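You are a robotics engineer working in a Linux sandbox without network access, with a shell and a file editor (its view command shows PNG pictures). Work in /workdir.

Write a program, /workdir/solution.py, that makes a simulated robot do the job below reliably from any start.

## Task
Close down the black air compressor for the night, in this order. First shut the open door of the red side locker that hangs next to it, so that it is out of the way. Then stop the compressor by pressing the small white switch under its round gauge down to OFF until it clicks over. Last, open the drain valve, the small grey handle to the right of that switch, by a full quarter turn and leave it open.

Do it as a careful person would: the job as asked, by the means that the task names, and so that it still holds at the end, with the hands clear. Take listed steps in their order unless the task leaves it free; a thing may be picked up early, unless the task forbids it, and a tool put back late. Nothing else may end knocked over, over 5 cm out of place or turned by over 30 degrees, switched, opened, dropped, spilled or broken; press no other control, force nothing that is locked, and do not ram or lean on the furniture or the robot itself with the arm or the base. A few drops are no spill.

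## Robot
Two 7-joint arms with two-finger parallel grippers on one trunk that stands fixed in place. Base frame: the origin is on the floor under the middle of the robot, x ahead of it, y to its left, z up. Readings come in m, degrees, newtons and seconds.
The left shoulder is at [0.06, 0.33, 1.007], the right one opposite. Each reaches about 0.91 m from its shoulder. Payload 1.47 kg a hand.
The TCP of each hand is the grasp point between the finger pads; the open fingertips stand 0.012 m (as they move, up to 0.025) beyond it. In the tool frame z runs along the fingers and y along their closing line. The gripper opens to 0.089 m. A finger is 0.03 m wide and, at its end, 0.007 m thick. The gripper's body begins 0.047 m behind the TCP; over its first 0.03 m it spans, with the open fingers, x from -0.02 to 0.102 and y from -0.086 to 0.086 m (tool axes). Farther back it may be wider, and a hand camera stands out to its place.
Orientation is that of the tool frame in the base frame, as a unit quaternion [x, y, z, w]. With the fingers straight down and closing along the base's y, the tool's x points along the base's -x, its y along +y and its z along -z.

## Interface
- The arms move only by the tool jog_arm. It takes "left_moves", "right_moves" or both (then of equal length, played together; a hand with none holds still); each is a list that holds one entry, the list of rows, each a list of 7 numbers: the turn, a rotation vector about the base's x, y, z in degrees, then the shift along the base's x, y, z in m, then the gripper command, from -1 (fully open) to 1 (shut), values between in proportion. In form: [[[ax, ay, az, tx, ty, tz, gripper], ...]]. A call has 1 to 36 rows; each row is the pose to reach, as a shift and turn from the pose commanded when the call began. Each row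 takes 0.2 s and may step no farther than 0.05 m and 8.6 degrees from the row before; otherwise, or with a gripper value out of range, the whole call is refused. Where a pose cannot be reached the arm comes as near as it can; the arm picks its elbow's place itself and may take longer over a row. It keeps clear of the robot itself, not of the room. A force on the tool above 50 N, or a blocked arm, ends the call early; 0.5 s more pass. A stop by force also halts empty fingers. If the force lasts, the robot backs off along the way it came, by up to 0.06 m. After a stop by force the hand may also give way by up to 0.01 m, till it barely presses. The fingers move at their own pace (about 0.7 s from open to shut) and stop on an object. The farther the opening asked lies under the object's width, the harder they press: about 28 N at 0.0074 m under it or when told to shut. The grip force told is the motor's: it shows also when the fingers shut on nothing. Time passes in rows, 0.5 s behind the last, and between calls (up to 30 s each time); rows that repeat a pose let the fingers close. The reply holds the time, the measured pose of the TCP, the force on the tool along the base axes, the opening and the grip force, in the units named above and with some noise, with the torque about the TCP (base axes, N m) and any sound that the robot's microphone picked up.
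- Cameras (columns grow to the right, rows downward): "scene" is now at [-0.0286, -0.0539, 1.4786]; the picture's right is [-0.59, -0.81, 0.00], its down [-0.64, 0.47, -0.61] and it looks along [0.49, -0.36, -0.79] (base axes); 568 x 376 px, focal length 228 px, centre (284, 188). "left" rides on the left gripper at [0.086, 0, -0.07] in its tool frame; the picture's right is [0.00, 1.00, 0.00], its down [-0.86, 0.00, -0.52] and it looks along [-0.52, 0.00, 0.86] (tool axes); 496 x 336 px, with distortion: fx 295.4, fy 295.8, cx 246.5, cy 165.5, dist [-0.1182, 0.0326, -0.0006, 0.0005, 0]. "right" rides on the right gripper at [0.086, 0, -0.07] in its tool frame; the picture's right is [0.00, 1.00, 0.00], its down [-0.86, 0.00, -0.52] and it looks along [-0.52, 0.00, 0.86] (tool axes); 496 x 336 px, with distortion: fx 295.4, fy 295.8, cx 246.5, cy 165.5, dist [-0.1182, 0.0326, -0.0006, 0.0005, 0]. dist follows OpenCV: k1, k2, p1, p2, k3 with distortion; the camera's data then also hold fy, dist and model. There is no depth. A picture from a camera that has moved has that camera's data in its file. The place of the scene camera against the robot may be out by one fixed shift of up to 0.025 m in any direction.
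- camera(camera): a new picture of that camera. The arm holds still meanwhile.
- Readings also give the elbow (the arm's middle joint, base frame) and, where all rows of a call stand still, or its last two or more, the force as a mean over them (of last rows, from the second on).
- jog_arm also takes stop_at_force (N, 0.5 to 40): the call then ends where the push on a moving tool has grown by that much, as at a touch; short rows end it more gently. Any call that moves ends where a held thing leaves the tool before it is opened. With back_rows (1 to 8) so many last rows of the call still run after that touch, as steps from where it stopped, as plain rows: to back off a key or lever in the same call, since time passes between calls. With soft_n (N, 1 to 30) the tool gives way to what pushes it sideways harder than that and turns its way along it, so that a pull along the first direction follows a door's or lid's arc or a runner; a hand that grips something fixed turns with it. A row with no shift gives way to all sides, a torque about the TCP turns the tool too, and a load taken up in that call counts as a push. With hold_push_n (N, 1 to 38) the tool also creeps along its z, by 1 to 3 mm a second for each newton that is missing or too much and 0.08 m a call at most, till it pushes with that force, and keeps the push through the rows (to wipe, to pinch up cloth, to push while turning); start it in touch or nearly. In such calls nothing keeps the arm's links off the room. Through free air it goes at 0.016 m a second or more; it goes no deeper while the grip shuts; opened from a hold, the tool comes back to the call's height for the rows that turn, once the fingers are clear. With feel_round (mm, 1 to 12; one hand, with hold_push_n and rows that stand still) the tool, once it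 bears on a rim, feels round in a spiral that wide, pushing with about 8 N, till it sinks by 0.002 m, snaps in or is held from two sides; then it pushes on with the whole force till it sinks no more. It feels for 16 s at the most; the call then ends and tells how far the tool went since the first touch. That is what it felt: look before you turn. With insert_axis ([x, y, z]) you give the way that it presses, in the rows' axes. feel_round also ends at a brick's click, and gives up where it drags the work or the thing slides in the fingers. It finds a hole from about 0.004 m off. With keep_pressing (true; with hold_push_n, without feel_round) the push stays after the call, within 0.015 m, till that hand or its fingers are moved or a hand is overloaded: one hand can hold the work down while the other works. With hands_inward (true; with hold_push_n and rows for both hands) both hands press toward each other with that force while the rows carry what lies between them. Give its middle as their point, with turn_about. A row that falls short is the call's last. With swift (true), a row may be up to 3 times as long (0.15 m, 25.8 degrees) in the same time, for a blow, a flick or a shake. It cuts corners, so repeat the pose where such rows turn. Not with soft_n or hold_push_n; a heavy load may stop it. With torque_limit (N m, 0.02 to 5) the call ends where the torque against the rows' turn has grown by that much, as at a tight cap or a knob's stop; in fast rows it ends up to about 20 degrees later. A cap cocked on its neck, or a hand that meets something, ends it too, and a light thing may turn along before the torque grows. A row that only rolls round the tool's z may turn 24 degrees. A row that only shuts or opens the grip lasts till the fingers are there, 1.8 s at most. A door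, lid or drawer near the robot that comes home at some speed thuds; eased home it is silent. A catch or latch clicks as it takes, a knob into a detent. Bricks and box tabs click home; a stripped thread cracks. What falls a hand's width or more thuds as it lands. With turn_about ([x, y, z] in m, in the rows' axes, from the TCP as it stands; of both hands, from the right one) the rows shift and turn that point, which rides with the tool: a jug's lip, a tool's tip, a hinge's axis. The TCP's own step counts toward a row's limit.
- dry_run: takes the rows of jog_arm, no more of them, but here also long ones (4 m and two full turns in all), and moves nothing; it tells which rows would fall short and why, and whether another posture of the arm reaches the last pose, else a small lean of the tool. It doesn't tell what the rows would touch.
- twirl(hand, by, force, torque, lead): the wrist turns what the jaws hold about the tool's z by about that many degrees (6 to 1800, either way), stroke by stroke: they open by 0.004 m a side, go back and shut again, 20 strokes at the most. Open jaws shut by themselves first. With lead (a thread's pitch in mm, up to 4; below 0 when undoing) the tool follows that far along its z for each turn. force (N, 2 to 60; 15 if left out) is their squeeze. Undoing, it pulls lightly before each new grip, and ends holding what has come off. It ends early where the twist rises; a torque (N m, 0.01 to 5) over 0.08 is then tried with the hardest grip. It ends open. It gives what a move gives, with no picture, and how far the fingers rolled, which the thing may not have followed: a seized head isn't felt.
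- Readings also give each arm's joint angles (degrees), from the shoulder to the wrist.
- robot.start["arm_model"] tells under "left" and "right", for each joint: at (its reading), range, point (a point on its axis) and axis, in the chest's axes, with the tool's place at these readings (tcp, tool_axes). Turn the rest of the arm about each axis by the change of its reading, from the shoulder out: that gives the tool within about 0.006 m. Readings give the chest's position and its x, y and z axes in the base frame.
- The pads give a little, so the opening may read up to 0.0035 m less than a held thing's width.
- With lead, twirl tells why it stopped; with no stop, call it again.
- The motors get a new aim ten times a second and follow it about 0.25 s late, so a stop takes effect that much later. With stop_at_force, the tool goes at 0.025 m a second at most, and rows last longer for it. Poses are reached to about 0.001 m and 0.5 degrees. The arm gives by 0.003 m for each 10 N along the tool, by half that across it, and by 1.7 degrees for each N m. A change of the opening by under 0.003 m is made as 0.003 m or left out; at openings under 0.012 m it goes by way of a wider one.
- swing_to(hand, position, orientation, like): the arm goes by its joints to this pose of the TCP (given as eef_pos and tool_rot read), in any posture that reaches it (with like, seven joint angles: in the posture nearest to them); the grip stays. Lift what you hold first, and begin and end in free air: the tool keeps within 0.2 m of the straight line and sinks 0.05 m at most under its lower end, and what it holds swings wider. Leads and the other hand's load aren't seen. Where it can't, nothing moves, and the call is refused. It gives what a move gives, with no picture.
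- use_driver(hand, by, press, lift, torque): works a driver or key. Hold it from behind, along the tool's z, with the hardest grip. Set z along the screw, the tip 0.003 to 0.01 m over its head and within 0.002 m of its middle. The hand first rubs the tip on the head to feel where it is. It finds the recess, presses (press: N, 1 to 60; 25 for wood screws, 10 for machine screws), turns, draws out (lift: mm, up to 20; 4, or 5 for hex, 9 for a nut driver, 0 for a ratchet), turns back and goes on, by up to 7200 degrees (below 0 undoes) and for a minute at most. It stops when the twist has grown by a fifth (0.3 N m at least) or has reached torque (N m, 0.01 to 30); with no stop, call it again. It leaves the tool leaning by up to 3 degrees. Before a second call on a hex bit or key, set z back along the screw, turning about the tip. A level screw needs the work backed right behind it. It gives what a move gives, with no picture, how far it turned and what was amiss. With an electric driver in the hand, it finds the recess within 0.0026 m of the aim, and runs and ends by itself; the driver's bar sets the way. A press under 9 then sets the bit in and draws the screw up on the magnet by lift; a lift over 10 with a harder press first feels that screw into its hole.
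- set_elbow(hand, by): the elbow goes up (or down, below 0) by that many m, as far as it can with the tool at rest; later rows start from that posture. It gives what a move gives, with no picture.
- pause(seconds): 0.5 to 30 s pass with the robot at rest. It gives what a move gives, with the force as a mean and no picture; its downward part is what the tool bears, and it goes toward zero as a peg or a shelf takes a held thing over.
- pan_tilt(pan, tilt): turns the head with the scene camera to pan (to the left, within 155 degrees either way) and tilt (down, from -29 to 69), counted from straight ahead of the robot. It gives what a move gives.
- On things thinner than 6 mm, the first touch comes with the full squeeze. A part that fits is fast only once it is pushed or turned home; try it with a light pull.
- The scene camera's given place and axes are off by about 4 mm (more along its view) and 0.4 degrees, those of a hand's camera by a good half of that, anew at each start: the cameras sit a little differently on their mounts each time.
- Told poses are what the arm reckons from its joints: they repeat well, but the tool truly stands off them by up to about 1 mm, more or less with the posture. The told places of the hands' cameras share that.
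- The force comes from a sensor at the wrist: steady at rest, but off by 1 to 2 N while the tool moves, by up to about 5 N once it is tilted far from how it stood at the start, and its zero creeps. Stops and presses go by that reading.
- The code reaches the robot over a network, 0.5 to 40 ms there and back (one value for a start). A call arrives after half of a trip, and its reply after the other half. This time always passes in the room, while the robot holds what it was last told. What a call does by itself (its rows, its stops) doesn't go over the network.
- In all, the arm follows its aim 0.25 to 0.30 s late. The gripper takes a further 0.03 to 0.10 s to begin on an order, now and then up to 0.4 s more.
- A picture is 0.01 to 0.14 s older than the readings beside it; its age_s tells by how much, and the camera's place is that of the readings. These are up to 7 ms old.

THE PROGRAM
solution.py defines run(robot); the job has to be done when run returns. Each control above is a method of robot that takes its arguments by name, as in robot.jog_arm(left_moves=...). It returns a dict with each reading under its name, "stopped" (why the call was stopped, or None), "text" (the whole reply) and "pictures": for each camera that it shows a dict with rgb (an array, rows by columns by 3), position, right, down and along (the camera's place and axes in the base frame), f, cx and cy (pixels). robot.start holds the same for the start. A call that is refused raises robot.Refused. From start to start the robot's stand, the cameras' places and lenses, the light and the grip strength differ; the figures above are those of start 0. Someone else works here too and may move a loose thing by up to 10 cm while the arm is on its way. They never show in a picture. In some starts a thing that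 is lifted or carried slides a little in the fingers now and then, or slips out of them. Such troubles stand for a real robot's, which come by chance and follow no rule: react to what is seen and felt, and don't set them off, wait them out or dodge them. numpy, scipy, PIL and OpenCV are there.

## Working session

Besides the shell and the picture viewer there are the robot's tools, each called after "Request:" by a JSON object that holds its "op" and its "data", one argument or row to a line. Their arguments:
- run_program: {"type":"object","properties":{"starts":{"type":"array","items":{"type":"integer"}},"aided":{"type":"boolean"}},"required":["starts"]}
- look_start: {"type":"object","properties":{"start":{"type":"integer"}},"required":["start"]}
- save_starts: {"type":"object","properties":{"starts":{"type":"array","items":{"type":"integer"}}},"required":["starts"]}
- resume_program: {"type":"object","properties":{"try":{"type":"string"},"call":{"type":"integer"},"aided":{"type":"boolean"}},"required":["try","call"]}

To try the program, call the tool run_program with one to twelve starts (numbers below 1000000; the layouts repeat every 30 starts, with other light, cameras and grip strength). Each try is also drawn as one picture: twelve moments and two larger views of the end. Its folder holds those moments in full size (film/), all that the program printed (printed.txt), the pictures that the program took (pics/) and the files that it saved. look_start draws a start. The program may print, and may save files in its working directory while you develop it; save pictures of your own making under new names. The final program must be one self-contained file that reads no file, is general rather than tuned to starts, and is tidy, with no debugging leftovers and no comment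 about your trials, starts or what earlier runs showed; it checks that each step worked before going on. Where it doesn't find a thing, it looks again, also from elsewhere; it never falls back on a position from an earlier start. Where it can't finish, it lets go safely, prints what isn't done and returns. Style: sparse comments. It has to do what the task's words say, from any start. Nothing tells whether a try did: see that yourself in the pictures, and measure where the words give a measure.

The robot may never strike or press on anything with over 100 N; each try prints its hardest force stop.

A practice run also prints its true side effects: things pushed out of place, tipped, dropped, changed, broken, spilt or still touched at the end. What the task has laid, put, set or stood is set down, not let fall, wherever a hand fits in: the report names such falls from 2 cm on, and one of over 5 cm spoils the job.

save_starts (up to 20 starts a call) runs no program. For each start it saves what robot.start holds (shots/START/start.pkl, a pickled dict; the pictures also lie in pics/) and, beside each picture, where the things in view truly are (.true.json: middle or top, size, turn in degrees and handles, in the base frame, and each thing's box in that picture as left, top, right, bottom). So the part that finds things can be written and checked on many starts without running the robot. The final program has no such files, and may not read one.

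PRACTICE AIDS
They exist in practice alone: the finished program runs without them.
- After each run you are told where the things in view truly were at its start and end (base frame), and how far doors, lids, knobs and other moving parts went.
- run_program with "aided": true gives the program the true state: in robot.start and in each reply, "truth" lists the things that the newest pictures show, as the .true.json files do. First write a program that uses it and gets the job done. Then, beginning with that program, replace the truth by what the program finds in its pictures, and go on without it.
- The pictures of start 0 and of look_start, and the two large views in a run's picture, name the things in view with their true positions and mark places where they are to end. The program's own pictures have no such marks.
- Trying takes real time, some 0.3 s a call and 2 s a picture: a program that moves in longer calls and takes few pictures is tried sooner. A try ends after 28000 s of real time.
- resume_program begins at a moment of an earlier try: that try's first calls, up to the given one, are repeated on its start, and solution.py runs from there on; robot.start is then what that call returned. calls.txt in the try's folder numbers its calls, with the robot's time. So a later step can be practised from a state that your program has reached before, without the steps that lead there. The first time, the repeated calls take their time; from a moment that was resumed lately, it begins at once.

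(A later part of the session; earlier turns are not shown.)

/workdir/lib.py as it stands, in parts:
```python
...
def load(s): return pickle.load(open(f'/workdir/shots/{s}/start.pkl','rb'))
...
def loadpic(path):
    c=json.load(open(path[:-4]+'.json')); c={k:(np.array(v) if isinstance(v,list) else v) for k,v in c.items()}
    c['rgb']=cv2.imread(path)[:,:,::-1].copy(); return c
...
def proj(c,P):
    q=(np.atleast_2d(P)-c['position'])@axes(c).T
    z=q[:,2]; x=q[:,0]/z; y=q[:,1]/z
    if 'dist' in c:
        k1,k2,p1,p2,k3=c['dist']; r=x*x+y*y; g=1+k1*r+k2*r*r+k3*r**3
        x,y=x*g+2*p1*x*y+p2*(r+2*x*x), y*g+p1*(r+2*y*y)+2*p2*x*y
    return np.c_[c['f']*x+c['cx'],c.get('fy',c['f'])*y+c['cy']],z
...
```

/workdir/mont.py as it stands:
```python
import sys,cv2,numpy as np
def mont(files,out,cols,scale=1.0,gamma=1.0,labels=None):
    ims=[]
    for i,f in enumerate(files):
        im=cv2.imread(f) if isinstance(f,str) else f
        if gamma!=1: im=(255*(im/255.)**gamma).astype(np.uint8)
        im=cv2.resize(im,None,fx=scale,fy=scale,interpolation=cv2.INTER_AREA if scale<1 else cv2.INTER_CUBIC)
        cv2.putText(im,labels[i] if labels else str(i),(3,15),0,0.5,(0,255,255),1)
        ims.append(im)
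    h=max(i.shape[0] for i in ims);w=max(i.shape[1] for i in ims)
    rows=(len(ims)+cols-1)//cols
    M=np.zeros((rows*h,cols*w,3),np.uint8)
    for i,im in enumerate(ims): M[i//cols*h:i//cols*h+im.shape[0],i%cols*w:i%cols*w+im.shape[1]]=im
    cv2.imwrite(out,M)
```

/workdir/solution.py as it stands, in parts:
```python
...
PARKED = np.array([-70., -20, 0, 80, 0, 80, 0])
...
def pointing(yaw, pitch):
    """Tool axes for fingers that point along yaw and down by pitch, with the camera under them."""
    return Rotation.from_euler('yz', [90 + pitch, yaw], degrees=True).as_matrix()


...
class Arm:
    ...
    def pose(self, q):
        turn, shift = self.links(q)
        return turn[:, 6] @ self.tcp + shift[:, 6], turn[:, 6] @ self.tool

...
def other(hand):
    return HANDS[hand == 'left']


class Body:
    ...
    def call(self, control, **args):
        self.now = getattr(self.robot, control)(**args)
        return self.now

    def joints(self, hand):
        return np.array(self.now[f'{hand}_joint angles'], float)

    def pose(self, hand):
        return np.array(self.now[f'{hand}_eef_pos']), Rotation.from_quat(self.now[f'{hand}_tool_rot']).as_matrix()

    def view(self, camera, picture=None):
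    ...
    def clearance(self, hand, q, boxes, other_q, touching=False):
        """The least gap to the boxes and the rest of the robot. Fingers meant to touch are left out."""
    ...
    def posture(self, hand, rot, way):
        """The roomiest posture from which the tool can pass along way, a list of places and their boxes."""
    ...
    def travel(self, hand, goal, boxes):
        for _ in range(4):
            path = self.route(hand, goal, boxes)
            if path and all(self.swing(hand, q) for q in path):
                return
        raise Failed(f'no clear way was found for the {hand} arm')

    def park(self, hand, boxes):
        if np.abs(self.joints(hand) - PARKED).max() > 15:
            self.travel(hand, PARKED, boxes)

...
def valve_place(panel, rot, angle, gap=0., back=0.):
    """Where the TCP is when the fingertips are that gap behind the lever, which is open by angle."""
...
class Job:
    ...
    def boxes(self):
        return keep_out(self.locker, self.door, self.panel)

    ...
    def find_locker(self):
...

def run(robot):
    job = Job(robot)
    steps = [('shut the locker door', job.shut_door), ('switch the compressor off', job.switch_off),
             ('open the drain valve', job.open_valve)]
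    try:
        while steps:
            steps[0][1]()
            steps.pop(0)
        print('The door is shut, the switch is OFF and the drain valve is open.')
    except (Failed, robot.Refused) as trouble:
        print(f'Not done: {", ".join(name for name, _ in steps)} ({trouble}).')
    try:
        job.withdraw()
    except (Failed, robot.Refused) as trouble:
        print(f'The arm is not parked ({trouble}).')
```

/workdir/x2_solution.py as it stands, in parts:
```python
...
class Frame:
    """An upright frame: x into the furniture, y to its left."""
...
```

Request:
{"op": "run_program", "data": {
  "starts": [0,1,2,3]
}}

```text
start 0: the program ran to its end; ended at 120 s after 57 calls; force stops 0; side effects: none; picture: runs/008_start0/film.png
truly, at the start (base frame, m): side locker door middle [0.562, -0.319, 0.7], turned to 40.0 degrees (shut 0.0, open 100.0); compressor switch middle [0.377, -0.596, 0.653], turned to 25.0 degrees (shut -25.0, open 25.0); drain valve middle [0.317, -0.649, 0.65], turned to -0.0 degrees (shut 0.0, open 90.0); pressure needle middle [0.38, -0.606, 0.787], turned to -107.3 degrees (shut -135.0, open 135.0)
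truly, at the end (base frame, m): side locker door middle [0.655, -0.369, 0.7], turned to -0.0 degrees (shut 0.0, open 100.0); compressor switch middle [0.377, -0.596, 0.637], turned to -24.9 degrees (shut -25.0, open 25.0); drain valve middle [0.31, -0.656, 0.658], turned to 77.3 degrees (shut 0.0, open 90.0)
truly, parts that move: side locker door turns from 0 (shut) to 100 (open) degrees: 40 at the start, -0 to 40 on the way, -0 at the end; compressor switch turns from -25 (shut) to 25 (open) degrees: 25 at the start, -24.9 to 25 on the way, -24.9 at the end; drain valve turns from 0 (shut) to 90 (open) degrees: -0 at the start, -0 to 77.3 on the way, 77.3 at the end; pressure needle turns from -135 (shut) to 135 (open) degrees: -107.3 at the start, -134.6 to 1.5 on the way, -134.6 at the end
  -53.] 1.7 11.1
DBG door push True [-0.0029  0.2391  0.9515] click
DBG door hand only (np.float64(3.65795641545215), np.float64(0.943543076505526))
DBG swing left [ 36.  20. -23.  91. -93.  32. -24.] 0.8 25.9
DBG swing left [  1.   7. -15.  87. -62.  48. -16.] 0.8 27.6
DBG swing left [-34.  -7.  -8.  84. -31.  64.  -8.] 1.2 29.0
DBG swing left [-70. -20.   0.  80.   0.  80.   0.] 1.4 31.3
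DBG door 4.58006049819855 0.9187450821626855
DBG spots [([0.095, -0.038, 0.644], 0.33), ([-0.004, -0.202, 0.636], 0.85), ([-0.1, -0.601, 0.642], 0.0), ([-0.099, -0.6, 0.645], 0.0), ([-0.038, -0.195, 0.643], 0.42)]
DBG stance right [-97.  30.  -7. 149.  81.  69.   1.] [None, None, None, None, None, None, None, 38, None, 35]
DBG swing right [-92.  -1. -21. 121.  37.  81.  -1.] 3.5 35.0
DBG swing right [-97.  30.  -7. 149.  81.  69.   1.] 1.6 36.6
DBG far look [ 0.0143 -0.1718  0.646 ] 0.559190413156418
DBG near spot [ 0.3973 -0.6021  0.6456] 0.5260055438743102
DBG controls [ 0.3882 -0.6041  0.6447] 21.7 0.1 0.74
DBG switch 0.02 False click [-0.5, 0.1, -0.4]
DBG near spot [ 0.4058 -0.6024  0.6458] 0.5661267053967199
DBG controls [ 0.3922 -0.6046  0.644 ] -27.5 -0.4 0.83
DBG arc False [-2.8, 3.2, -7.2]
DBG end True [-0.00424989 -0.00053714 -0.0004387 ] [-0.2, 1.4, -1.3] stopped in row 12 (right hand): the force on the tool changed by as much as was asked; the commanded pose now lies on the row's line, as far along as the tool got
DBG near spot [ 0.4006 -0.6044  0.6468] 0.467491252179982
DBG controls [ 0.387  -0.6044  0.6451] -28.6 69.5 0.86
DBG arc False [-0.4, 0.2, -0.5]
DBG end True [-0.00177205  0.0007441   0.00161145] [-3.1, 3.3, -2.3] stopped in row 11 (right hand): the force on the tool changed by as much as was asked; the commanded pose now lies on the row's line, as far along as the tool got
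DBG near spot [ 0.4061 -0.6016  0.6456] 0.5102065438534007
DBG controls [ 0.3875 -0.6042  0.645 ] -26.7 76.0 0.87
DBG arc False [-0.4, -0.1, -0.5]
DBG end True [-0.00134158  0.00151828  0.00251624] [-3.5, 2.4, -2.8] stopped in row 12 (right hand): the force on the tool changed by as much as was asked; the commanded pose now lies on the row's line, as far along as the tool got
DBG near spot [ 0.4057 -0.6016  0.6454] 0.5007191025136518
DBG controls [ 0.388  -0.6047  0.6453] -27.9 77.1 0.87
Not done: open the drain valve (the valve opens by only 77 degrees).
DBG swing right [-98.  15. -21. 113.  37.  68.   9.] 2.2 117.9
DBG swing right [-70. -20.   0.  80.   0.  80.   0.] 0.3 120.2

start 1: the program ran to its end; ended at 73 s after 34 calls; force stops 0; side effects: none; picture: runs/008_start1/film.png
truly, at the start (base frame, m): side locker door middle [0.623, 0.121, 0.7], turned to 40.0 degrees (shut 0.0, open 100.0); compressor switch middle [0.688, -0.205, 0.653], turned to 25.0 degrees (shut -25.0, open 25.0); drain valve middle [0.683, -0.285, 0.65], turned to -0.0 degrees (shut 0.0, open 90.0); pressure needle middle [0.697, -0.21, 0.787], turned to -106.8 degrees (shut -135.0, open 135.0)
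truly, at the end (base frame, m): side locker door middle [0.724, 0.152, 0.7], turned to -0.0 degrees (shut 0.0, open 100.0); compressor switch middle [0.688, -0.205, 0.653], turned to 25.0 degrees (shut -25.0, open 25.0); drain valve middle [0.683, -0.285, 0.65], turned to -0.0 degrees (shut 0.0, open 90.0)
truly, parts that move: side locker door turns from 0 (shut) to 100 (open) degrees: 40 at the start, -0 to 40 on the way, -0 at the end; compressor switch turns from -25 (shut) to 25 (open) degrees: 25 at the start, 25 to 25 on the way, 25 at the end; drain valve turns from 0 (shut) to 90 (open) degrees: -0 at the start, -0 to -0 on the way, -0 at the end; pressure needle turns from -135 (shut) to 135 (open) degrees: -106.8 at the start, -106.8 to -68.7 on the way, -68.7 at the end
DBG locker [0.7177 0.002  0.    ] -0.19 39.6 0.923
DBG stance right [  93.   24.  -45.  113. -115.   24.  -35.] [53, 54, 50, 49]
DBG swing left [-15. -14.  -6.  89.  -1.  85. -76.] 0.8 6.0
DBG swing left [-70. -20.   0.  80.   0.  80.   0.] 1.2 8.3
DBG swing right [  98.   -9.  -54.  113.  -61.   62. -106.] 5.6 9.9
DBG swing right [  93.   24.  -45.  113. -115.   24.  -35.] 0.6 12.1
DBG door push True [-0.0079  0.2396  0.95  ] click
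DBG door hand only (np.float64(2.135547051594902), np.float64(0.9390285410343705))
DBG swing right [ 75.  11. -19.  90. -90.  19. -53.] 1.4 25.5
DBG swing right [ 46.   8. -13.  87. -68.  39. -46.] 0.7 26.8
DBG swing right [ 19.   4.  -8.  83. -45.  59. -38.] 1.1 28.9
DBG swing right [-18. -11.  -2.  85. -21.  63. -11.] 1.1 30.4
DBG swing right [-70. -20.   0.  80.   0.  80.   0.] 0.9 32.1
DBG door 6.71849202843683 0.8937242816866179
DBG stance right [-93. -61. 124.  76. -36.  23. -85.] [50, 59, 49, None]
DBG swing right [-85. -28.  44.  79. -13.  58. -29.] 2.6 35.4
DBG swing right [-75. -38.  78.  70. -15.  33. -50.] 61.5 38.8
DBG swing right [-93. -61. 124.  76. -36.  23. -85.] 1.2 40.7
DBG door push True [-0.0067  0.2391  0.9491] None
DBG door hand only (np.float64(1.4022172867253468), np.float64(0.9465866280486787))
DBG swing right [-76. -49.  88.  86. -26.  38. -61.] 1.4 49.0
DBG swing right [-74. -39.  59.  84. -18.  52. -41.] 2.6 50.3
DBG swing right [-70. -20.   0.  80.   0.  80.   0.] 0.4 52.4
DBG door 8.293135433869326 0.9292512174328676
DBG stance right [-94. -57. 127.  78. -45.  23. -79.] [50, 60, 51, None]
DBG swing right [-66. -13.  41.  75. -13.  69. -15.] 3.3 54.9
DBG swing right [-68. -23.  96.  89. -33.  52. -35.] 4.4 57.7
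DBG swing right [-94. -57. 127.  78. -45.  23. -79.] 0.6 59.4
DBG door push True [-0.0069  0.2397  0.9503] None
DBG door hand only (np.float64(7.648201408697107), np.float64(0.9311195209943393))
DBG swing right [-79. -46.  92.  85. -35.  40. -56.] 0.4 67.8
DBG swing right [-76. -37.  62.  84. -23.  53. -38.] 1.6 70.0
DBG swing right [-70. -20.   0.  80.   0.  80.   0.] 0.4 72.8
DBG door 15.517706679791669 0.9039151277235716
Not done: shut the locker door, switch the compressor off, open the drain valve (the door does not stay shut).

start 2: the program ran to its end; ended at 72 s after 30 calls; force stops 0; side effects: none; picture: runs/008_start2/film.png
truly, at the start (base frame, m): side locker door middle [0.673, 0.121, 0.7], turned to 40.0 degrees (shut 0.0, open 100.0); compressor switch middle [0.738, -0.205, 0.653], turned to 25.0 degrees (shut -25.0, open 25.0); drain valve middle [0.733, -0.285, 0.65], turned to -0.0 degrees (shut 0.0, open 90.0); pressure needle middle [0.747, -0.21, 0.787], turned to -106.8 degrees (shut -135.0, open 135.0)
truly, at the end (base frame, m): side locker door middle [0.774, 0.152, 0.7], turned to -0.0 degrees (shut 0.0, open 100.0); compressor switch middle [0.738, -0.205, 0.653], turned to 25.0 degrees (shut -25.0, open 25.0); drain valve middle [0.733, -0.285, 0.65], turned to -0.0 degrees (shut 0.0, open 90.0)
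truly, parts that move: side locker door turns from 0 (shut) to 100 (open) degrees: 40 at the start, -0 to 40 on the way, -0 at the end; compressor switch turns from -25 (shut) to 25 (open) degrees: 25 at the start, 25 to 25 on the way, 25 at the end; drain valve turns from 0 (shut) to 90 (open) degrees: -0 at the start, -0 to -0 on the way, -0 at the end; pressure needle turns from -135 (shut) to 135 (open) degrees: -106.8 at the start, -106.8 to -70.7 on the way, -70.7 at the end; top tool chest drawer slides from 0 (shut) to 302 (open) mm: 0 at the start, 0 to 0 on the way, 0 at the end; second tool chest drawer slides from 0 (shut) to 302 (open) mm: 0 at the start, 0 to 0 on the way, 0 at the end; third tool chest drawer slides from 0 (shut) to 302 (open) mm: 0 at the start, 0 to 0 on the way, 0 at the end
DBG locker [7.694e-01 2.000e-04 0.000e+00] -0.21 40.2 0.936
DBG stance left [  43.    2.   -6.  137. -101.   53.  -44.] [55, 53, 49, None]
DBG swing right [-70. -20.   0.  80.   0.  80.   0.] 1.4 7.6
DBG swing left [ 42. -16.   0. 122. -74.  62. -85.] 2.4 9.8
DBG swing left [  43.    2.   -6.  137. -101.   53.  -44.] 8.2 11.4
DBG door push True [-0.0099  0.2397  0.9499] click
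DBG door hand only (np.float64(8.7613735939132), np.float64(0.9104235991255882))
DBG swing left [-22. -10.  -2. 109. -58.  62. -20.] 0.9 26.2
DBG swing left [-70. -20.   0.  80.   0.  80.   0.] 1.1 28.9
DBG door 11.607071089507494 0.9147508034463324
DBG stance left [ -13.    8.   27.  128. -140.   31.  -32.] [58, None, 53, None]
DBG swing left [-48.   4.  24. 115. -72.  62. -20.] 1.4 33.3
DBG swing left [ -27.   16.   40.  134. -131.   29.  -29.] 2.4 35.4
DBG swing left [ -13.    8.   27.  128. -140.   31.  -32.] 0.6 37.2
DBG door push True [-0.0093  0.2395  0.9496] None
DBG door hand only (np.float64(12.120934330490265), np.float64(0.9146993986467099))
DBG swing left [ -27.   -8.   20.  125. -108.   43.  -18.] 5.6 46.1
DBG swing left [-41. -12.  13. 110. -72.  55. -12.] 0.6 47.8
DBG swing left [-70. -20.   0.  80.   0.  80.   0.] 1.3 49.9
DBG door 11.168097293736137 0.9050789723964713
DBG stance left [   8.    8.    5.  127. -141.   29.  -29.] [58, None, 53, None]
DBG swing left [-40.  -4.   6. 105. -47.  57.  -6.] 1.2 53.3
DBG swing left [   4.    5.    1.  139. -127.   30.   -8.] 5.8 55.6
DBG swing left [   8.    8.    5.  127. -141.   29.  -29.] 4.9 57.6
DBG door push True [-0.0092  0.2402  0.9499] None
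DBG door hand only (np.float64(21.045650394300008), np.float64(0.9465441344047177))
DBG swing left [ -12.   -8.    5.  125. -107.   43.  -19.] 0.8 68.0
DBG swing left [-31. -12.   3. 110. -72.  55. -13.] 1.6 70.2
DBG swing left [-70. -20.   0.  80.   0.  80.   0.] 1.3 72.4
DBG door 11.74078342014673 0.9138346295506524
Not done: shut the locker door, switch the compressor off, open the drain valve (the door does not stay shut).

start 3: the program ran to its end; ended at 77 s after 33 calls; force stops 0; side effects: none; picture: runs/008_start3/film.png
truly, at the start (base frame, m): side locker door middle [0.319, 0.562, 0.7], turned to 40.0 degrees (shut 0.0, open 100.0); compressor switch middle [0.596, 0.377, 0.653], turned to 25.0 degrees (shut -25.0, open 25.0); drain valve middle [0.649, 0.317, 0.65], turned to -0.0 degrees (shut 0.0, open 90.0); top tool chest drawer middle [0.08, 1.142, 0.975], slid to 0.0 (shut 0.0, open 0.302); second tool chest drawer middle [0.08, 1.141, 0.919], slid to 0.0 (shut 0.0, open 0.302)
truly, at the end (base frame, m): side locker door middle [0.369, 0.655, 0.7], turned to -0.0 degrees (shut 0.0, open 100.0); drain valve middle [0.649, 0.317, 0.65], turned to -0.0 degrees (shut 0.0, open 90.0)
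truly, parts that move: side locker door turns from 0 (shut) to 100 (open) degrees: 40 at the start, -0 to 40 on the way, -0 at the end; compressor switch turns from -25 (shut) to 25 (open) degrees: 25 at the start, 25 to 25 on the way, 25 at the end; drain valve turns from 0 (shut) to 90 (open) degrees: -0 at the start, -0 to -0 on the way, -0 at the end; top tool chest drawer slides from 0 (shut) to 302 (open) mm: 0 at the start, 0 to 0 on the way, 0 at the end; second tool chest drawer slides from 0 (shut) to 302 (open) mm: 0 at the start, 0 to 0 on the way, 0 at the end
DBG locker [0.4768 0.543  0.    ] 45.9 40.0 0.846
DBG stance left [-35. -61.  28. 159. 155. -45.  67.] [None, None, 26, None]
DBG swing right [-18.  -0.   5.  68.  -2.  92. -68.] 7.5 6.8
DBG swing right [-70. -20.   0.  80.   0.  80.   0.] 1.1 8.8
DBG swing left [-49. -30.   5. 114.  57.  55.  88.] 1.4 10.9
DBG swing left [-31. -58.  33. 135. 123.   8.  92.] 39.1 13.6
DBG swing left [-35. -61.  28. 159. 155. -45.  67.] 1.0 15.2
DBG door push True [-0.0101  0.2384  1.0198] click
DBG door hand only (np.float64(24.7729999823255), np.float64(0.9099871104323339))
DBG swing left [-53. -40.   2. 121.  70.  22.  29.] 2.0 29.6
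DBG swing left [-70. -20.   0.  80.   0.  80.   0.] 2.0 31.8
DBG door 23.437678687782178 0.9179933196272576
DBG stance left [ -78.  -60.    2.  159. -147.  -32.  -39.] [None, None, 36, None]
DBG swing left [-66. -28.   5. 104. -72.  37. -18.] 105.1 36.5
DBG swing left [-142.  -59.   36.  108. -128.  -55.   43.] 0.6 38.3
DBG swing left [-106.  -59.   38.  125. -130.  -46.    1.] 0.9 39.9
DBG swing left [ -78.  -60.    2.  159. -147.  -32.  -39.] 1.2 41.4
DBG door push True [-0.0098  0.2387  1.0202] None
DBG door hand only (np.float64(20.763729095689712), np.float64(0.9274750714671629))
DBG swing left [ -71.  -57.  -18.  150. -132.  -32.  -34.] 0.5 51.8
DBG swing left [-74. -38.  -2. 115. -61.  21. -21.] 1.2 53.9
DBG swing left [-70. -20.   0.  80.   0.  80.   0.] 1.3 56.0
DBG door 17.830290963586812 0.9293013817789921
DBG stance left [ -77.  -53.   -4.  157. -142.  -29.  -51.] [None, None, 37, None]
DBG swing left [-60. -28.   5.  99. -29.  42. -36.] 35.7 59.8
DBG swing left [ -53.  -39.    1.  133. -103.   -3.  -50.] 1.4 62.0
DBG swing left [ -64.  -55.    1.  149. -133.  -38.  -56.] 1.1 63.4
DBG swing left [ -77.  -53.   -4.  157. -142.  -29.  -51.] 0.3 64.6
DBG door push True [-0.0098  0.239   1.0204] None
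DBG door hand only (np.float64(22.64385894329624), np.float64(0.9258352977528546))
DBG swing left [-74. -38.  -7. 119. -74.  23. -28.] 1.9 75.1
DBG swing left [-70. -20.   0.  80.   0.  80.   0.] 1.4 77.4
DBG door 19.11008894045672 0.9278796336688172
Not done: shut the locker door, switch the compressor off, open the drain valve (the door does not stay shut).
```

```bash
cd /workdir && python3 -c "
from mont import mont
import glob
fs=[]
for s in range(4):
    f=sorted(glob.glob(f'runs/008_start{s}/pics/*.png'))[3:]
    fs+=f[:2]
fs+=sorted(glob.glob(f'runs/008_start0/pics/*.png'))[5:9]
mont(fs,'/tmp/m0.png',4,0.85,0.8,[f[9:15]+f[-14:] for f in fs])
"
```

```text
(no output)
```

View /tmp/m0.png

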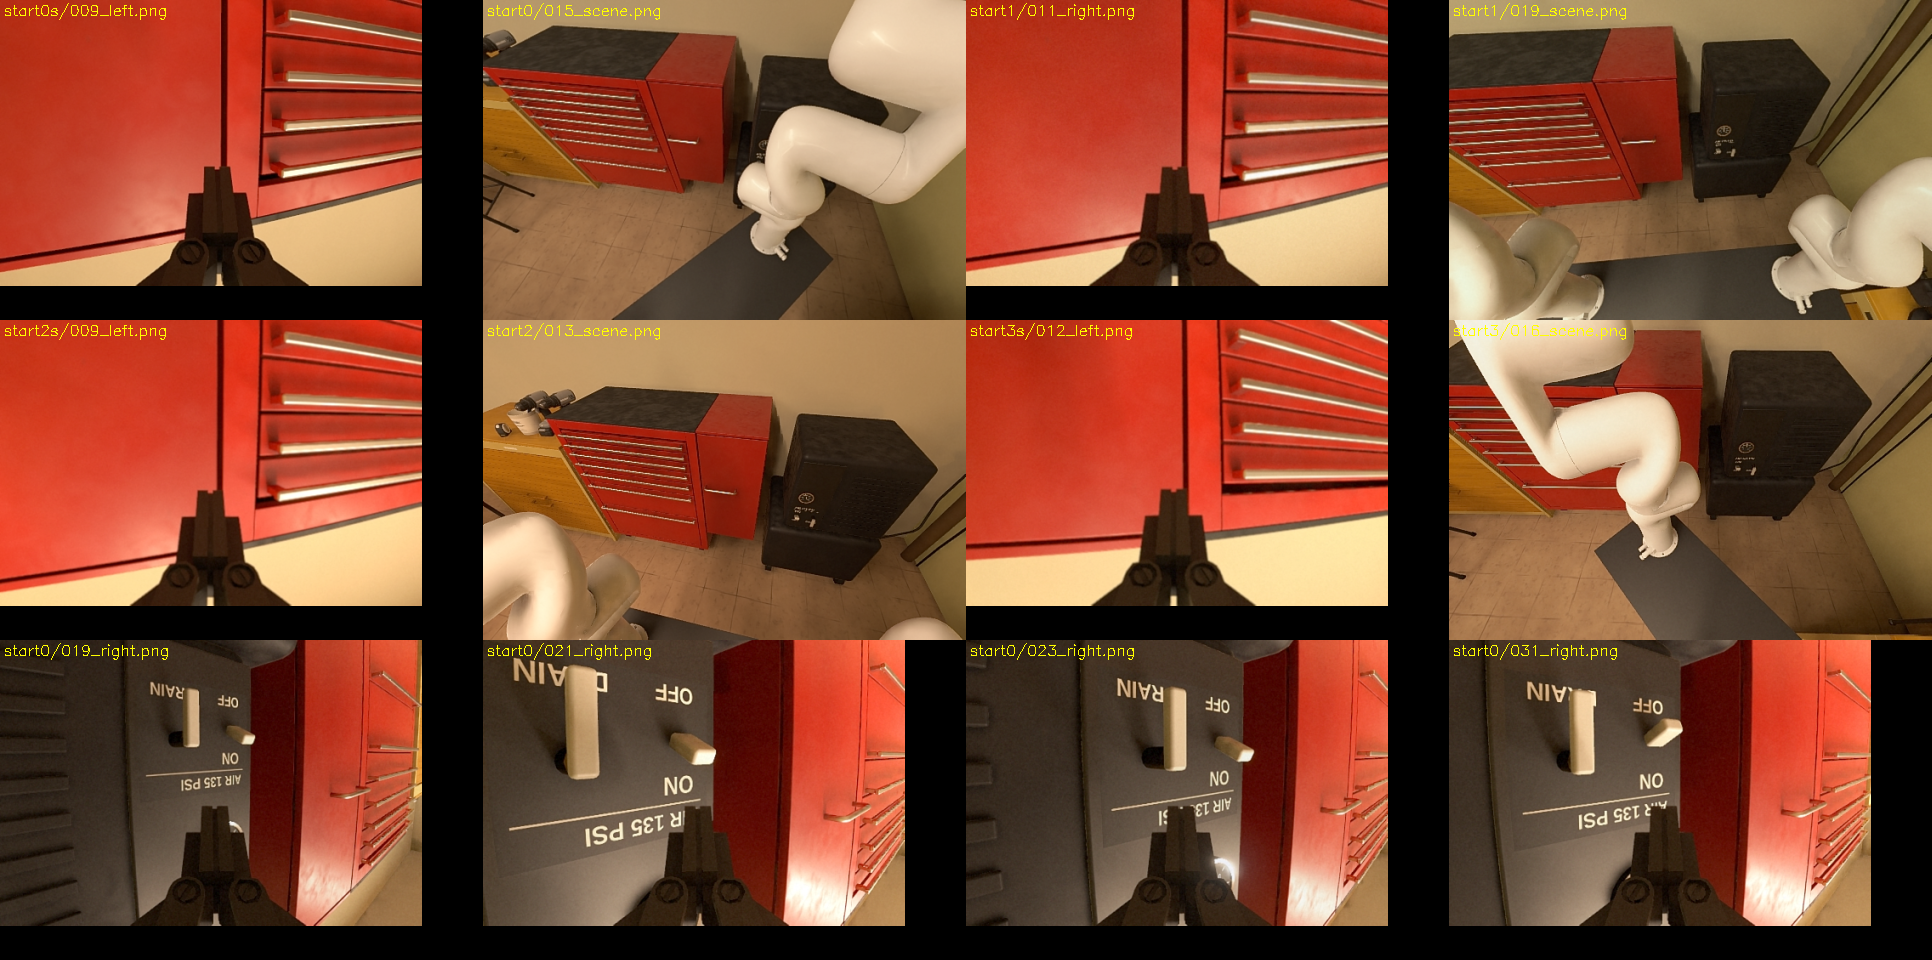

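```bash
cd /workdir && cp solution.py main.py && python3 - <<'EOF'
s=open('main.py').read()
s=s[:s.index('def run(robot):')]+'''
def run(robot):
    job=Job(robot);b=job.body;job.find_locker();bx=job.boxes()
    b.park('right',bx);b.park('left',bx)
    C=np.array([.40,0,1.22])
    rl=pointing(-90,31)
    cam=C+[0,.16,0.02]
    m,q=b.posture('left',rl,[(cam-rl@[.086,0,-.07],bx)]);print(m,q);b.travel('left',q,bx)
    for rr in (pointing(0,0),pointing(0,0)@Rotation.from_euler('z',90,degrees=True).as_matrix(),pointing(0,0)@Rotation.from_euler('z',45,degrees=True).as_matrix()):
        m,q=b.posture('right',rr,[(C,bx)]);print(m,q)
        try:b.travel('right',q,bx)
        except Failed as e:print(e)
        b.view('left');print('POSE',b.now['right_eef_pos'],b.now['right_tool_rot'])
'''
open('solution.py','w').write(s)
EOF
```

```text
(no output)
```

Request:
{"op": "run_program", "data": {
  "starts": [2],
  "aided": true
}}

```text
start 2: the program ran to its end; ended at 27 s after 14 calls; force stops 0; side effects: none; picture: runs/009_start2/film.png
truly, at the start (base frame, m): side locker door middle [0.673, 0.121, 0.7], turned to 40.0 degrees (shut 0.0, open 100.0); compressor switch middle [0.738, -0.205, 0.653], turned to 25.0 degrees (shut -25.0, open 25.0); drain valve middle [0.733, -0.285, 0.65], turned to -0.0 degrees (shut 0.0, open 90.0); pressure needle middle [0.747, -0.21, 0.787], turned to -106.8 degrees (shut -135.0, open 135.0)
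truly, at the end (base frame, m): side locker door middle [0.673, 0.121, 0.7], turned to 40.0 degrees (shut 0.0, open 100.0)
truly, parts that move: side locker door turns from 0 (shut) to 100 (open) degrees: 40 at the start, 40 to 40 on the way, 40 at the end; compressor switch turns from -25 (shut) to 25 (open) degrees: 25 at the start, 25 to 25 on the way, 25 at the end; drain valve turns from 0 (shut) to 90 (open) degrees: -0 at the start, -0 to -0 on the way, -0 at the end; pressure needle turns from -135 (shut) to 135 (open) degrees: -106.8 at the start, -106.8 to -106.8 on the way, -106.8 at the end
DBG locker [7.694e-01 2.000e-04 0.000e+00] -0.21 40.2 0.936
DBG swing right [-70. -20.   0.  80.   0.  80.   0.] 1.4 7.2
DBG swing left [-15. -15.  -6.  87.  -1.  87. -76.] 0.8 9.4
DBG swing left [-70. -20.   0.  80.   0.  80.   0.] 0.9 11.7
66.73959661043011 [ 14.64818485 -23.16464469  -1.79656484 109.88749521  57.13525333
  80.63045827  99.58417847]
DBG swing left [-27. -22.  -1.  95.  28.  80.  50.] 0.3 13.5
DBG swing left [ 15. -23.  -2. 110.  57.  81. 100.] 0.4 16.0
63.79967175486182 [ 40.60982248 -26.83639572  22.91017357 134.58176224 -91.07321434
  59.67847022 -67.51137671]
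DBG swing right [-11. -27.  13. 123. -56.  76. -47.] 0.3 18.0
DBG swing right [ 41. -27.  23. 135. -91.  60. -68.] 1.3 20.6
POSE [0.4002, -0.0001, 1.2199] [0.001, 0.708, -0.002, 0.706]
72.19100156531786 [ 38.12946803 -27.33420702  24.73881433 134.57147625 -90.46441098
  58.54177463  22.49561524]
DBG swing right [ 49. -29.  22. 139. -96.  65. -33.] 1.8 23.0
DBG swing right [ 38. -27.  25. 135. -90.  59.  22.] 0.7 24.9
POSE [0.4, 0.0001, 1.2197] [0.499, 0.5, 0.501, 0.5]
73.31201643932346 [ 33.60257228 -28.38238722  28.01786622 134.57466719 -89.29120373
  56.36993222 -22.50424066]
DBG swing right [ 34. -28.  28. 135. -89.  56. -23.] 0.2 26.6
POSE [0.3998, 0.0002, 1.2194] [0.27, 0.654, 0.271, 0.653]
```

```bash
cd /workdir && cat > t14.py <<'EOF'
from lib import *
from mont import mont
import glob,re
poses=[(eval(a),eval(b)) for a,b in re.findall(r'POSE (\[.*?\]) (\[.*?\])',open('runs/009_start2/printed.txt').read())]
fs=sorted(glob.glob('runs/009_start2/pics/*_left.png'))[1:];ims=[]
for f,(p,q),ax in zip(fs,poses,(0,1,0)):
    c=loadpic(f);R=Rot.from_quat(q).as_matrix()
    zz,aa=np.meshgrid(np.arange(-.06,.04,.0002),np.arange(-.04,.04,.0002))
    P=np.zeros((zz.size,3));P[:,2]=zz.ravel();P[:,ax]=aa.ravel()
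    uv,_=proj(c,P@R.T+p);im=cv2.remap(c['rgb'][:,:,::-1].copy(),uv[:,0].reshape(zz.shape).astype('f4'),uv[:,1].reshape(zz.shape).astype('f4'),cv2.INTER_CUBIC)
    im=(255*(im/255)**.6).astype('u1')
    for z in np.arange(-.06,.04,.01):
        u=int(round((z+.06)/.0002));im[::8,u]=(0,255,0);cv2.putText(im,f'{z*1000:.0f}',(u+2,395),0,.4,(0,255,255))
    for a in np.arange(-.04,.04,.01):
        v=int(round((a+.04)/.0002));im[v,::8]=(0,255,0);cv2.putText(im,f'{a*1000:.0f}',(2,v-2),0,.4,(0,255,255))
    ims.append(im)
mont(ims+fs,'/tmp/m0.png',3,1.2,1)
EOF
python3 t14.py
```

```text
(no output)
```

View /tmp/m0.png

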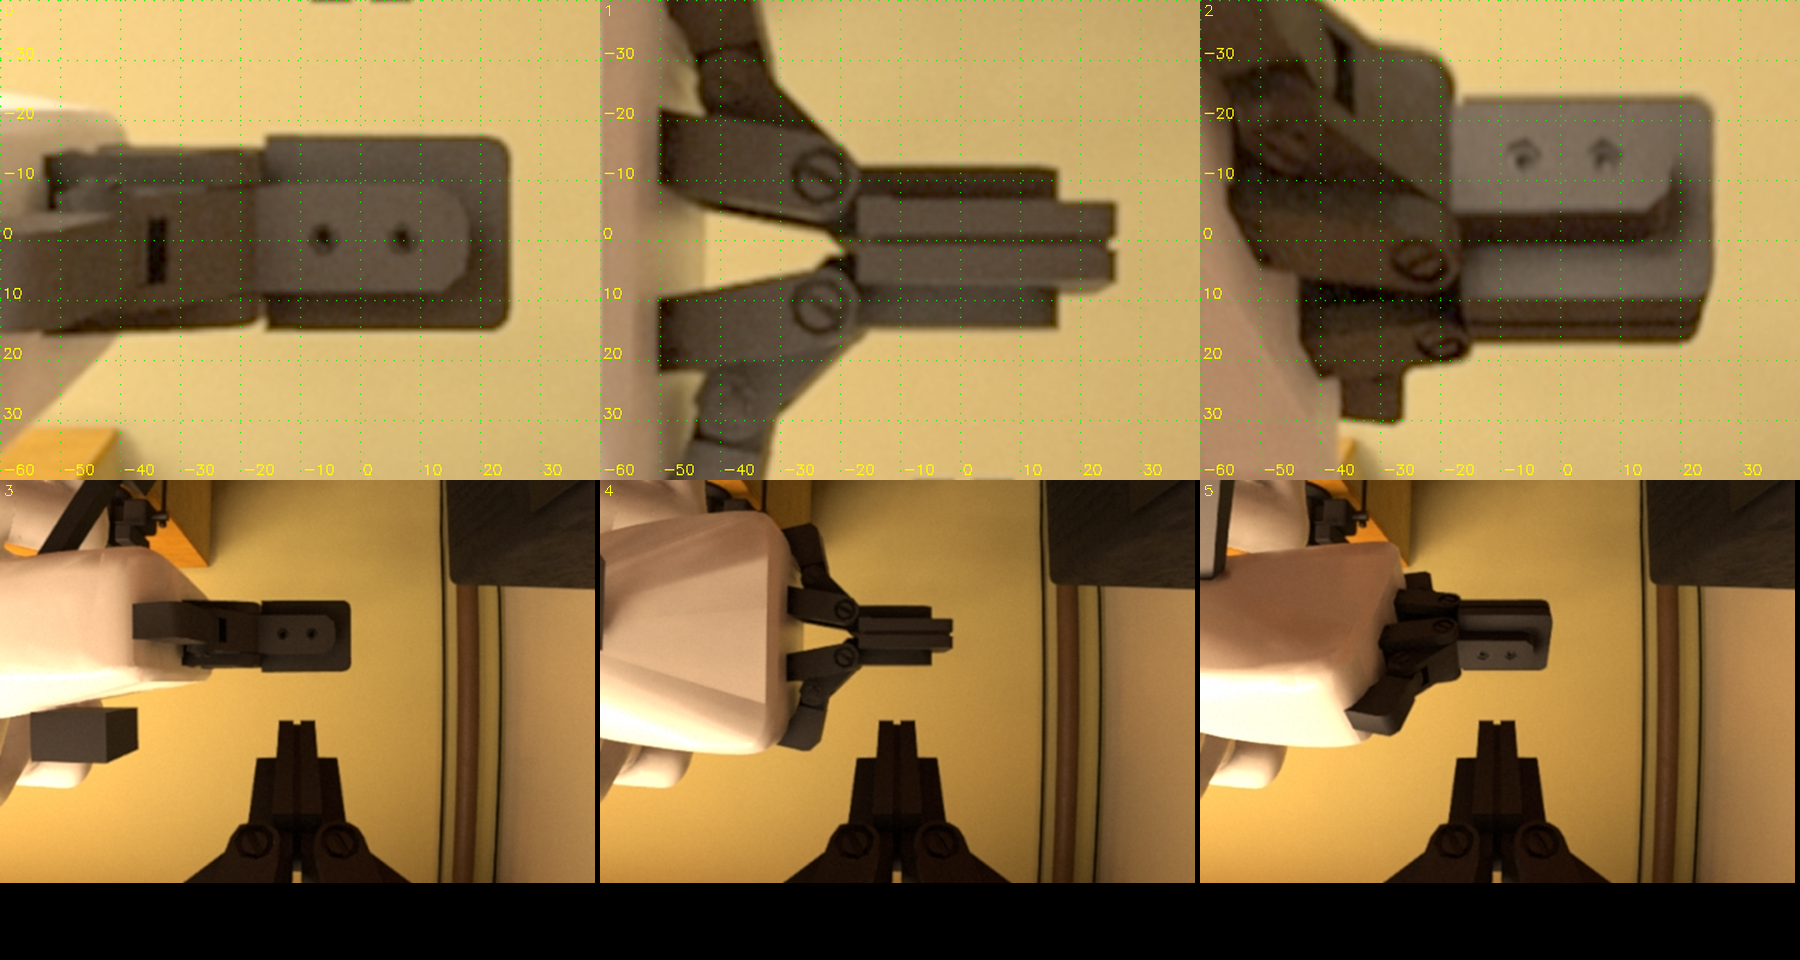

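```bash
cd /workdir && cat > t15.py <<'EOF'
import main as S,numpy as np
def box(hx,hy,z0,z1): return np.mgrid[-hx:hx:15j,-hy:hy:9j,z0:z1:61j].reshape(3,-1).T
F=np.vstack([box(.015,.007,-.016,.024),box(.0085,.0125,-.02,.016)])
def lever(tcp,rot):
    P=F@rot.T+tcp-S.VALVE
    P=P[(P[:,0]>-.034)&(P[:,0]<-.024)]
    r=np.hypot(P[:,1],P[:,2]);P=P[r<.0445];r=r[r<.0445]
    a=np.degrees(np.arctan2(-P[:,1],-P[:,2])+np.arcsin(np.clip(.0065/r,0,1)));k=a.argmax();return a[k].round(1),r[k].round(4)
o=np.array([-.012,-.203,.645])
for yaw,tip,true in ((0,[-0.0353,-0.3018,0.6313],90),(0,[-0.0346,-0.2928,0.6171],49),(0,[-0.0343,-0.2797,0.6083],24.4),(-40,[-0.0366,-0.3053,0.6276],80.5),(-40,[-0.0367,-0.2991,0.6268],69.5),(-40,[-0.0369,-0.2848,0.6162],30.3)):
    rot=S.pointing(yaw,25);print(yaw,true,lever(np.array(tip)-o-rot@S.TIP,rot))
rot=S.pointing(40,25);P0=S.Frame([0,0,0],0)
for off,true in (([-0.00424989,-0.00053714,-0.0004387],69.5),([-0.00134158,0.00151828,0.00251624],77.3)):
    t=S.valve_place(P0,rot,90)+off+[-.0016,.0016,0];print(40,true,lever(t,rot),t+rot@S.TIP)
EOF
python3 t15.py; grep -n "swing" runs/008_start1/calls.txt | head -3;  python3 - <<'EOF'
import pickle
s=pickle.load(open('/workdir/shots/1/start.pkl','rb'))
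print(s['arm_model']['left']['range'])
EOF
```

```text
0 90 (np.float64(88.1), np.float64(0.0268))
0 49 (np.float64(52.2), np.float64(0.0271))
0 24.4 (np.float64(23.8), np.float64(0.038))
-40 80.5 (np.float64(81.2), np.float64(0.0091))
-40 69.5 (np.float64(68.7), np.float64(0.0224))
-40 30.3 (np.float64(31.5), np.float64(0.0316))
40 69.5 (np.float64(69.5), np.float64(0.0214)) [-0.03072465 -0.08522147 -0.01929895]
40 77.3 (np.float64(84.2), np.float64(0.0193)) [-0.02781634 -0.08316605 -0.01634401]
2:2 6.0 s swing_to
3:3 8.3 s swing_to
4:4 9.9 s swing_to
[[-175.0, 175.0], [-116.0, 118.0], [-175.0, 175.0], [-3.0, 181.0], [-175.0, 175.0], [-95.0, 178.0], [-175.0, 175.0]]
```

```bash
cd /workdir && python3 - <<'EOF'
s=open('main.py').read()
s=s[:s.index('def run(robot):')]+'''
def run(robot):
    job=Job(robot);b=job.body;job.find_locker();bx=job.boxes()
    b.park('right',bx);b.park('left',bx)
    def go(h,q):
        q=np.array(q,float);p,r=b.arms[h].pose(q);q0=b.joints(h)
        P,_=b.arms[h].pose(np.linspace(q0,q,21))
        try:
            n=b.call('swing_to',hand=h,position=p[0].tolist(),orientation=Rotation.from_matrix(r[0]).as_quat().tolist(),like=q.tolist())
            print(h,'ask',q,'got',b.joints(h).round(),'bulge',np.linalg.norm(P-np.linspace(P[0],P[-1],21),axis=1).max().round(3),'sink',(min(P[0,2],P[-1,2])-P[:,2].min()).round(3),'clr',b.clearance(h,np.linspace(q0,q,21),[],b.joints(other(h))).min().round(3),n['time'])
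        except robot.Refused as e:print('refused',e)
    go('left',[-66,-28,5,104,-72,37,-18]);print(b.now['text']);go('left',[-66,-28,5,104,-72,37,-18]);go('left',PARKED)
    go('left',[-60,-28,5,99,-29,42,-36]);go('left',[-60,-28,5,99,-29,42,-36]);go('left',PARKED)
    go('right',[-85,-28,44,79,-13,58,-29]);go('right',[-75,-38,78,70,-15,33,-50]);go('right',[-75,-38,78,70,-15,33,-50]);go('right',PARKED)
    for j6 in (60,50,45,40,35,30,25,20,10,0,-10,-20,-30):
        go('left',[-60,-28,5,99,-29,j6,-36])
'''
open('solution.py','w').write(s)
EOF
```

```text
(no output)
```

Request:
{"op": "run_program", "data": {
  "starts": [2],
  "aided": true
}}

```text
start 2: the program ran to its end; ended at 48 s after 27 calls; force stops 0; side effects: none; picture: runs/010_start2/film.png
truly, at the start (base frame, m): side locker door middle [0.673, 0.121, 0.7], turned to 40.0 degrees (shut 0.0, open 100.0); compressor switch middle [0.738, -0.205, 0.653], turned to 25.0 degrees (shut -25.0, open 25.0); drain valve middle [0.733, -0.285, 0.65], turned to -0.0 degrees (shut 0.0, open 90.0); pressure needle middle [0.747, -0.21, 0.787], turned to -106.8 degrees (shut -135.0, open 135.0)
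truly, at the end (base frame, m): side locker door middle [0.673, 0.121, 0.7], turned to 40.0 degrees (shut 0.0, open 100.0); compressor switch middle [0.738, -0.205, 0.653], turned to 25.0 degrees (shut -25.0, open 25.0); drain valve middle [0.733, -0.285, 0.65], turned to -0.0 degrees (shut 0.0, open 90.0)
truly, parts that move: side locker door turns from 0 (shut) to 100 (open) degrees: 40 at the start, 40 to 40 on the way, 40 at the end; compressor switch turns from -25 (shut) to 25 (open) degrees: 25 at the start, 25 to 25 on the way, 25 at the end; drain valve turns from 0 (shut) to 90 (open) degrees: -0 at the start, -0 to -0 on the way, -0 at the end; pressure needle turns from -135 (shut) to 135 (open) degrees: -106.8 at the start, -106.8 to -106.8 on the way, -106.8 at the end
80.   1.  80.  -0.] bulge 0.356 sink 0.0 clr 0.12 20.3
left ask [-60. -28.   5.  99. -29.  42. -36.] got [-24. -29. -15.  97. -53.  53. -23.] bulge 0.024 sink 0.0 clr 0.13 22.1
left ask [-60. -28.   5.  99. -29.  42. -36.] got [-58. -28.   4.  99. -30.  42. -36.] bulge 0.007 sink 0.0 clr 0.13 23.5
left ask [-70. -20.   0.  80.   0.  80.   0.] got [-69. -20.  -1.  80.  -0.  80.   0.] bulge 0.024 sink 0.0 clr 0.132 25.0
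right ask [-85. -28.  44.  79. -13.  58. -29.] got [-82. -27.  43.  79. -16.  58. -28.] bulge 0.029 sink 0.0 clr 0.127 27.5
right ask [-75. -38.  78.  70. -15.  33. -50.] got [-99. -10. 141.  66. -74.  54. -28.] bulge 0.068 sink 0.0 clr 0.067 30.3
right ask [-75. -38.  78.  70. -15.  33. -50.] got [-75. -38.  78.  70. -16.  33. -50.] bulge 0.086 sink 0.072 clr 0.067 32.3
right ask [-70. -20.   0.  80.   0.  80.   0.] got [-69. -20.  -0.  80.  -0.  80.   0.] bulge 0.167 sink 0.0 clr 0.065 35.4
left ask [-60. -28.   5.  99. -29.  60. -36.] got [-62. -28.   6.  99. -28.  60. -37.] bulge 0.011 sink 0.001 clr 0.13 37.1
left ask [-60. -28.   5.  99. -29.  50. -36.] got [-61. -28.   5.  99. -29.  50. -36.] bulge 0.001 sink 0.0 clr 0.128 38.0
left ask [-60. -28.   5.  99. -29.  45. -36.] got [-60. -28.   5.  99. -29.  46. -36.] bulge 0.0 sink 0.0 clr 0.129 38.9
left ask [-60. -28.   5.  99. -29.  40. -36.] got [-59. -28.   4.  99. -30.  40. -36.] bulge 0.0 sink 0.0 clr 0.13 39.8
left ask [-60. -28.   5.  99. -29.  35. -36.] got [-58. -28.   4.  99. -30.  35. -35.] bulge 0.0 sink 0.0 clr 0.13 40.6
left ask [-60. -28.   5.  99. -29.  30. -36.] got [-58. -28.   4.  99. -31.  31. -35.] bulge 0.0 sink 0.0 clr 0.13 41.5
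left ask [-60. -28.   5.  99. -29.  25. -36.] got [-57. -28.   3.  99. -32.  25. -34.] bulge 0.0 sink 0.0 clr 0.13 42.4
left ask [-60. -28.   5.  99. -29.  20. -36.] got [-60. -28.   5.  99. -29.  20. -36.] bulge 0.0 sink 0.0 clr 0.13 43.3
left ask [-60. -28.   5.  99. -29.  10. -36.] got [-59. -28.   5.  99. -30.  10. -35.] bulge 0.001 sink 0.0 clr 0.13 44.2
left ask [-60. -28.   5.  99. -29.   0. -36.] got [-59. -28.   4.  99. -31.   0. -35.] bulge 0.001 sink 0.0 clr 0.13 45.2
left ask [-60. -28.   5.  99. -29. -10. -36.] got [-61. -28.   5.  99. -32. -10. -33.] bulge 0.001 sink 0.0 clr 0.13 46.2
left ask [-60. -28.   5.  99. -29. -20. -36.] got [-62. -28.   6.  99. -31. -20. -33.] bulge 0.001 sink 0.0 clr 0.129 47.2
left ask [-60. -28.   5.  99. -29. -30. -36.] got [-62. -28.   6.  99. -30. -30. -34.] bulge 0.001 sink 0.0 clr 0.129 48.1
```

```bash
cd /workdir && cat runs/010_start2/printed.txt | cut -c1-260
```

```text
DBG locker [7.694e-01 2.000e-04 0.000e+00] -0.21 40.2 0.936
DBG swing right [-70. -20.   0.  80.   0.  80.   0.] 1.0 7.2
DBG swing left [-15. -15.  -6.  87.  -1.  87. -76.] 0.5 9.6
DBG swing left [-70. -20.   0.  80.   0.  80.   0.] 1.6 11.9
left ask [-66. -28.   5. 104. -72.  37. -18.] got [-169.  -41.   43.   64. -134.  -47.   91.] bulge 0.061 sink 0.0 clr 0.127 15.4
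time: 15.4
left_eef_pos: [0.2252, 0.7705, 1.4826]
left_tool_rot: [-0.693, -0.055, 0.024, 0.718]
left_force: [-0.1, 0.2, -0.7]
left_ft_torque: [0.06, 0.01, -0.02]
left_gripper_width: 0.0
left_grasp_force: 19.1
left_joint angles: [-169.4, -40.7, 43.2, 64.4, -134.0, -47.3, 90.7]
left_elbow: [0.2259, 0.3351, 1.2541]
right_eef_pos: [0.2051, -0.7283, 1.3986]
right_tool_rot: [0.77, -0.54, 0.278, 0.196]
right_force: [0.8, 0.0, 0.2]
right_ft_torque: [0.02, 0.1, -0.1]
right_gripper_width: 0.0
right_grasp_force: 22.8
right_joint angles: [-68.9, -19.7, -0.6, 79.6, -0.6, 80.4, 0.3]
right_elbow: [0.0421, -0.2841, 1.301]
chest position: [0.0001, 0.0002, 1.007]
chest axes: [[1.0, 0.0, 0.0], [0.0, 1.0, -0.0001], [0.0, 0.0001, 1.0]]
head pan, tilt: [11.0, 41.2]
left ask [-66. -28.   5. 104. -72.  37. -18.] got [-170.  -41.   43.   64. -134.  -47.   91.] bulge 0.191 sink 0.0 clr 0.111 16.2
left ask [-70. -20.   0.  80.   0.  80.   0.] got [-72. -20.   1.  80.   1.  80.  -0.] bulge 0.356 sink 0.0 clr 0.12 20.3
left ask [-60. -28.   5.  99. -29.  42. -36.] got [-24. -29. -15.  97. -53.  53. -23.] bulge 0.024 sink 0.0 clr 0.13 22.1
left ask [-60. -28.   5.  99. -29.  42. -36.] got [-58. -28.   4.  99. -30.  42. -36.] bulge 0.007 sink 0.0 clr 0.13 23.5
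left ask [-70. -20.   0.  80.   0.  80.   0.] got [-69. -20.  -1.  80.  -0.  80.   0.] bulge 0.024 sink 0.0 clr 0.132 25.0
right ask [-85. -28.  44.  79. -13.  58. -29.] got [-82. -27.  43.  79. -16.  58. -28.] bulge 0.029 sink 0.0 clr 0.127 27.5
right ask [-75. -38.  78.  70. -15.  33. -50.] got [-99. -10. 141.  66. -74.  54. -28.] bulge 0.068 sink 0.0 clr 0.067 30.3
right ask [-75. -38.  78.  70. -15.  33. -50.] got [-75. -38.  78.  70. -16.  33. -50.] bulge 0.086 sink 0.072 clr 0.067 32.3
right ask [-70. -20.   0.  80.   0.  80.   0.] got [-69. -20.  -0.  80.  -0.  80.   0.] bulge 0.167 sink 0.0 clr 0.065 35.4
left ask [-60. -28.   5.  99. -29.  60. -36.] got [-62. -28.   6.  99. -28.  60. -37.] bulge 0.011 sink 0.001 clr 0.13 37.1
left ask [-60. -28.   5.  99. -29.  50. -36.] got [-61. -28.   5.  99. -29.  50. -36.] bulge 0.001 sink 0.0 clr 0.128 38.0
left ask [-60. -28.   5.  99. -29.  45. -36.] got [-60. -28.   5.  99. -29.  46. -36.] bulge 0.0 sink 0.0 clr 0.129 38.9
left ask [-60. -28.   5.  99. -29.  40. -36.] got [-59. -28.   4.  99. -30.  40. -36.] bulge 0.0 sink 0.0 clr 0.13 39.8
left ask [-60. -28.   5.  99. -29.  35. -36.] got [-58. -28.   4.  99. -30.  35. -35.] bulge 0.0 sink 0.0 clr 0.13 40.6
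left ask [-60. -28.   5.  99. -29.  30. -36.] got [-58. -28.   4.  99. -31.  31. -35.] bulge 0.0 sink 0.0 clr 0.13 41.5
left ask [-60. -28.   5.  99. -29.  25. -36.] got [-57. -28.   3.  99. -32.  25. -34.] bulge 0.0 sink 0.0 clr 0.13 42.4
left ask [-60. -28.   5.  99. -29.  20. -36.] got [-60. -28.   5.  99. -29.  20. -36.] bulge 0.0 sink 0.0 clr 0.13 43.3
left ask [-60. -28.   5.  99. -29.  10. -36.] got [-59. -28.   5.  99. -30.  10. -35.] bulge 0.001 sink 0.0 clr 0.13 44.2
left ask [-60. -28.   5.  99. -29.   0. -36.] got [-59. -28.   4.  99. -31.   0. -35.] bulge 0.001 sink 0.0 clr 0.13 45.2
left ask [-60. -28.   5.  99. -29. -10. -36.] got [-61. -28.   5.  99. -32. -10. -33.] bulge 0.001 sink 0.0 clr 0.13 46.2
left ask [-60. -28.   5.  99. -29. -20. -36.] got [-62. -28.   6.  99. -31. -20. -33.] bulge 0.001 sink 0.0 clr 0.129 47.2
left ask [-60. -28.   5.  99. -29. -30. -36.] got [-62. -28.   6.  99. -30. -30. -34.] bulge 0.001 sink 0.0 clr 0.129 48.1
```

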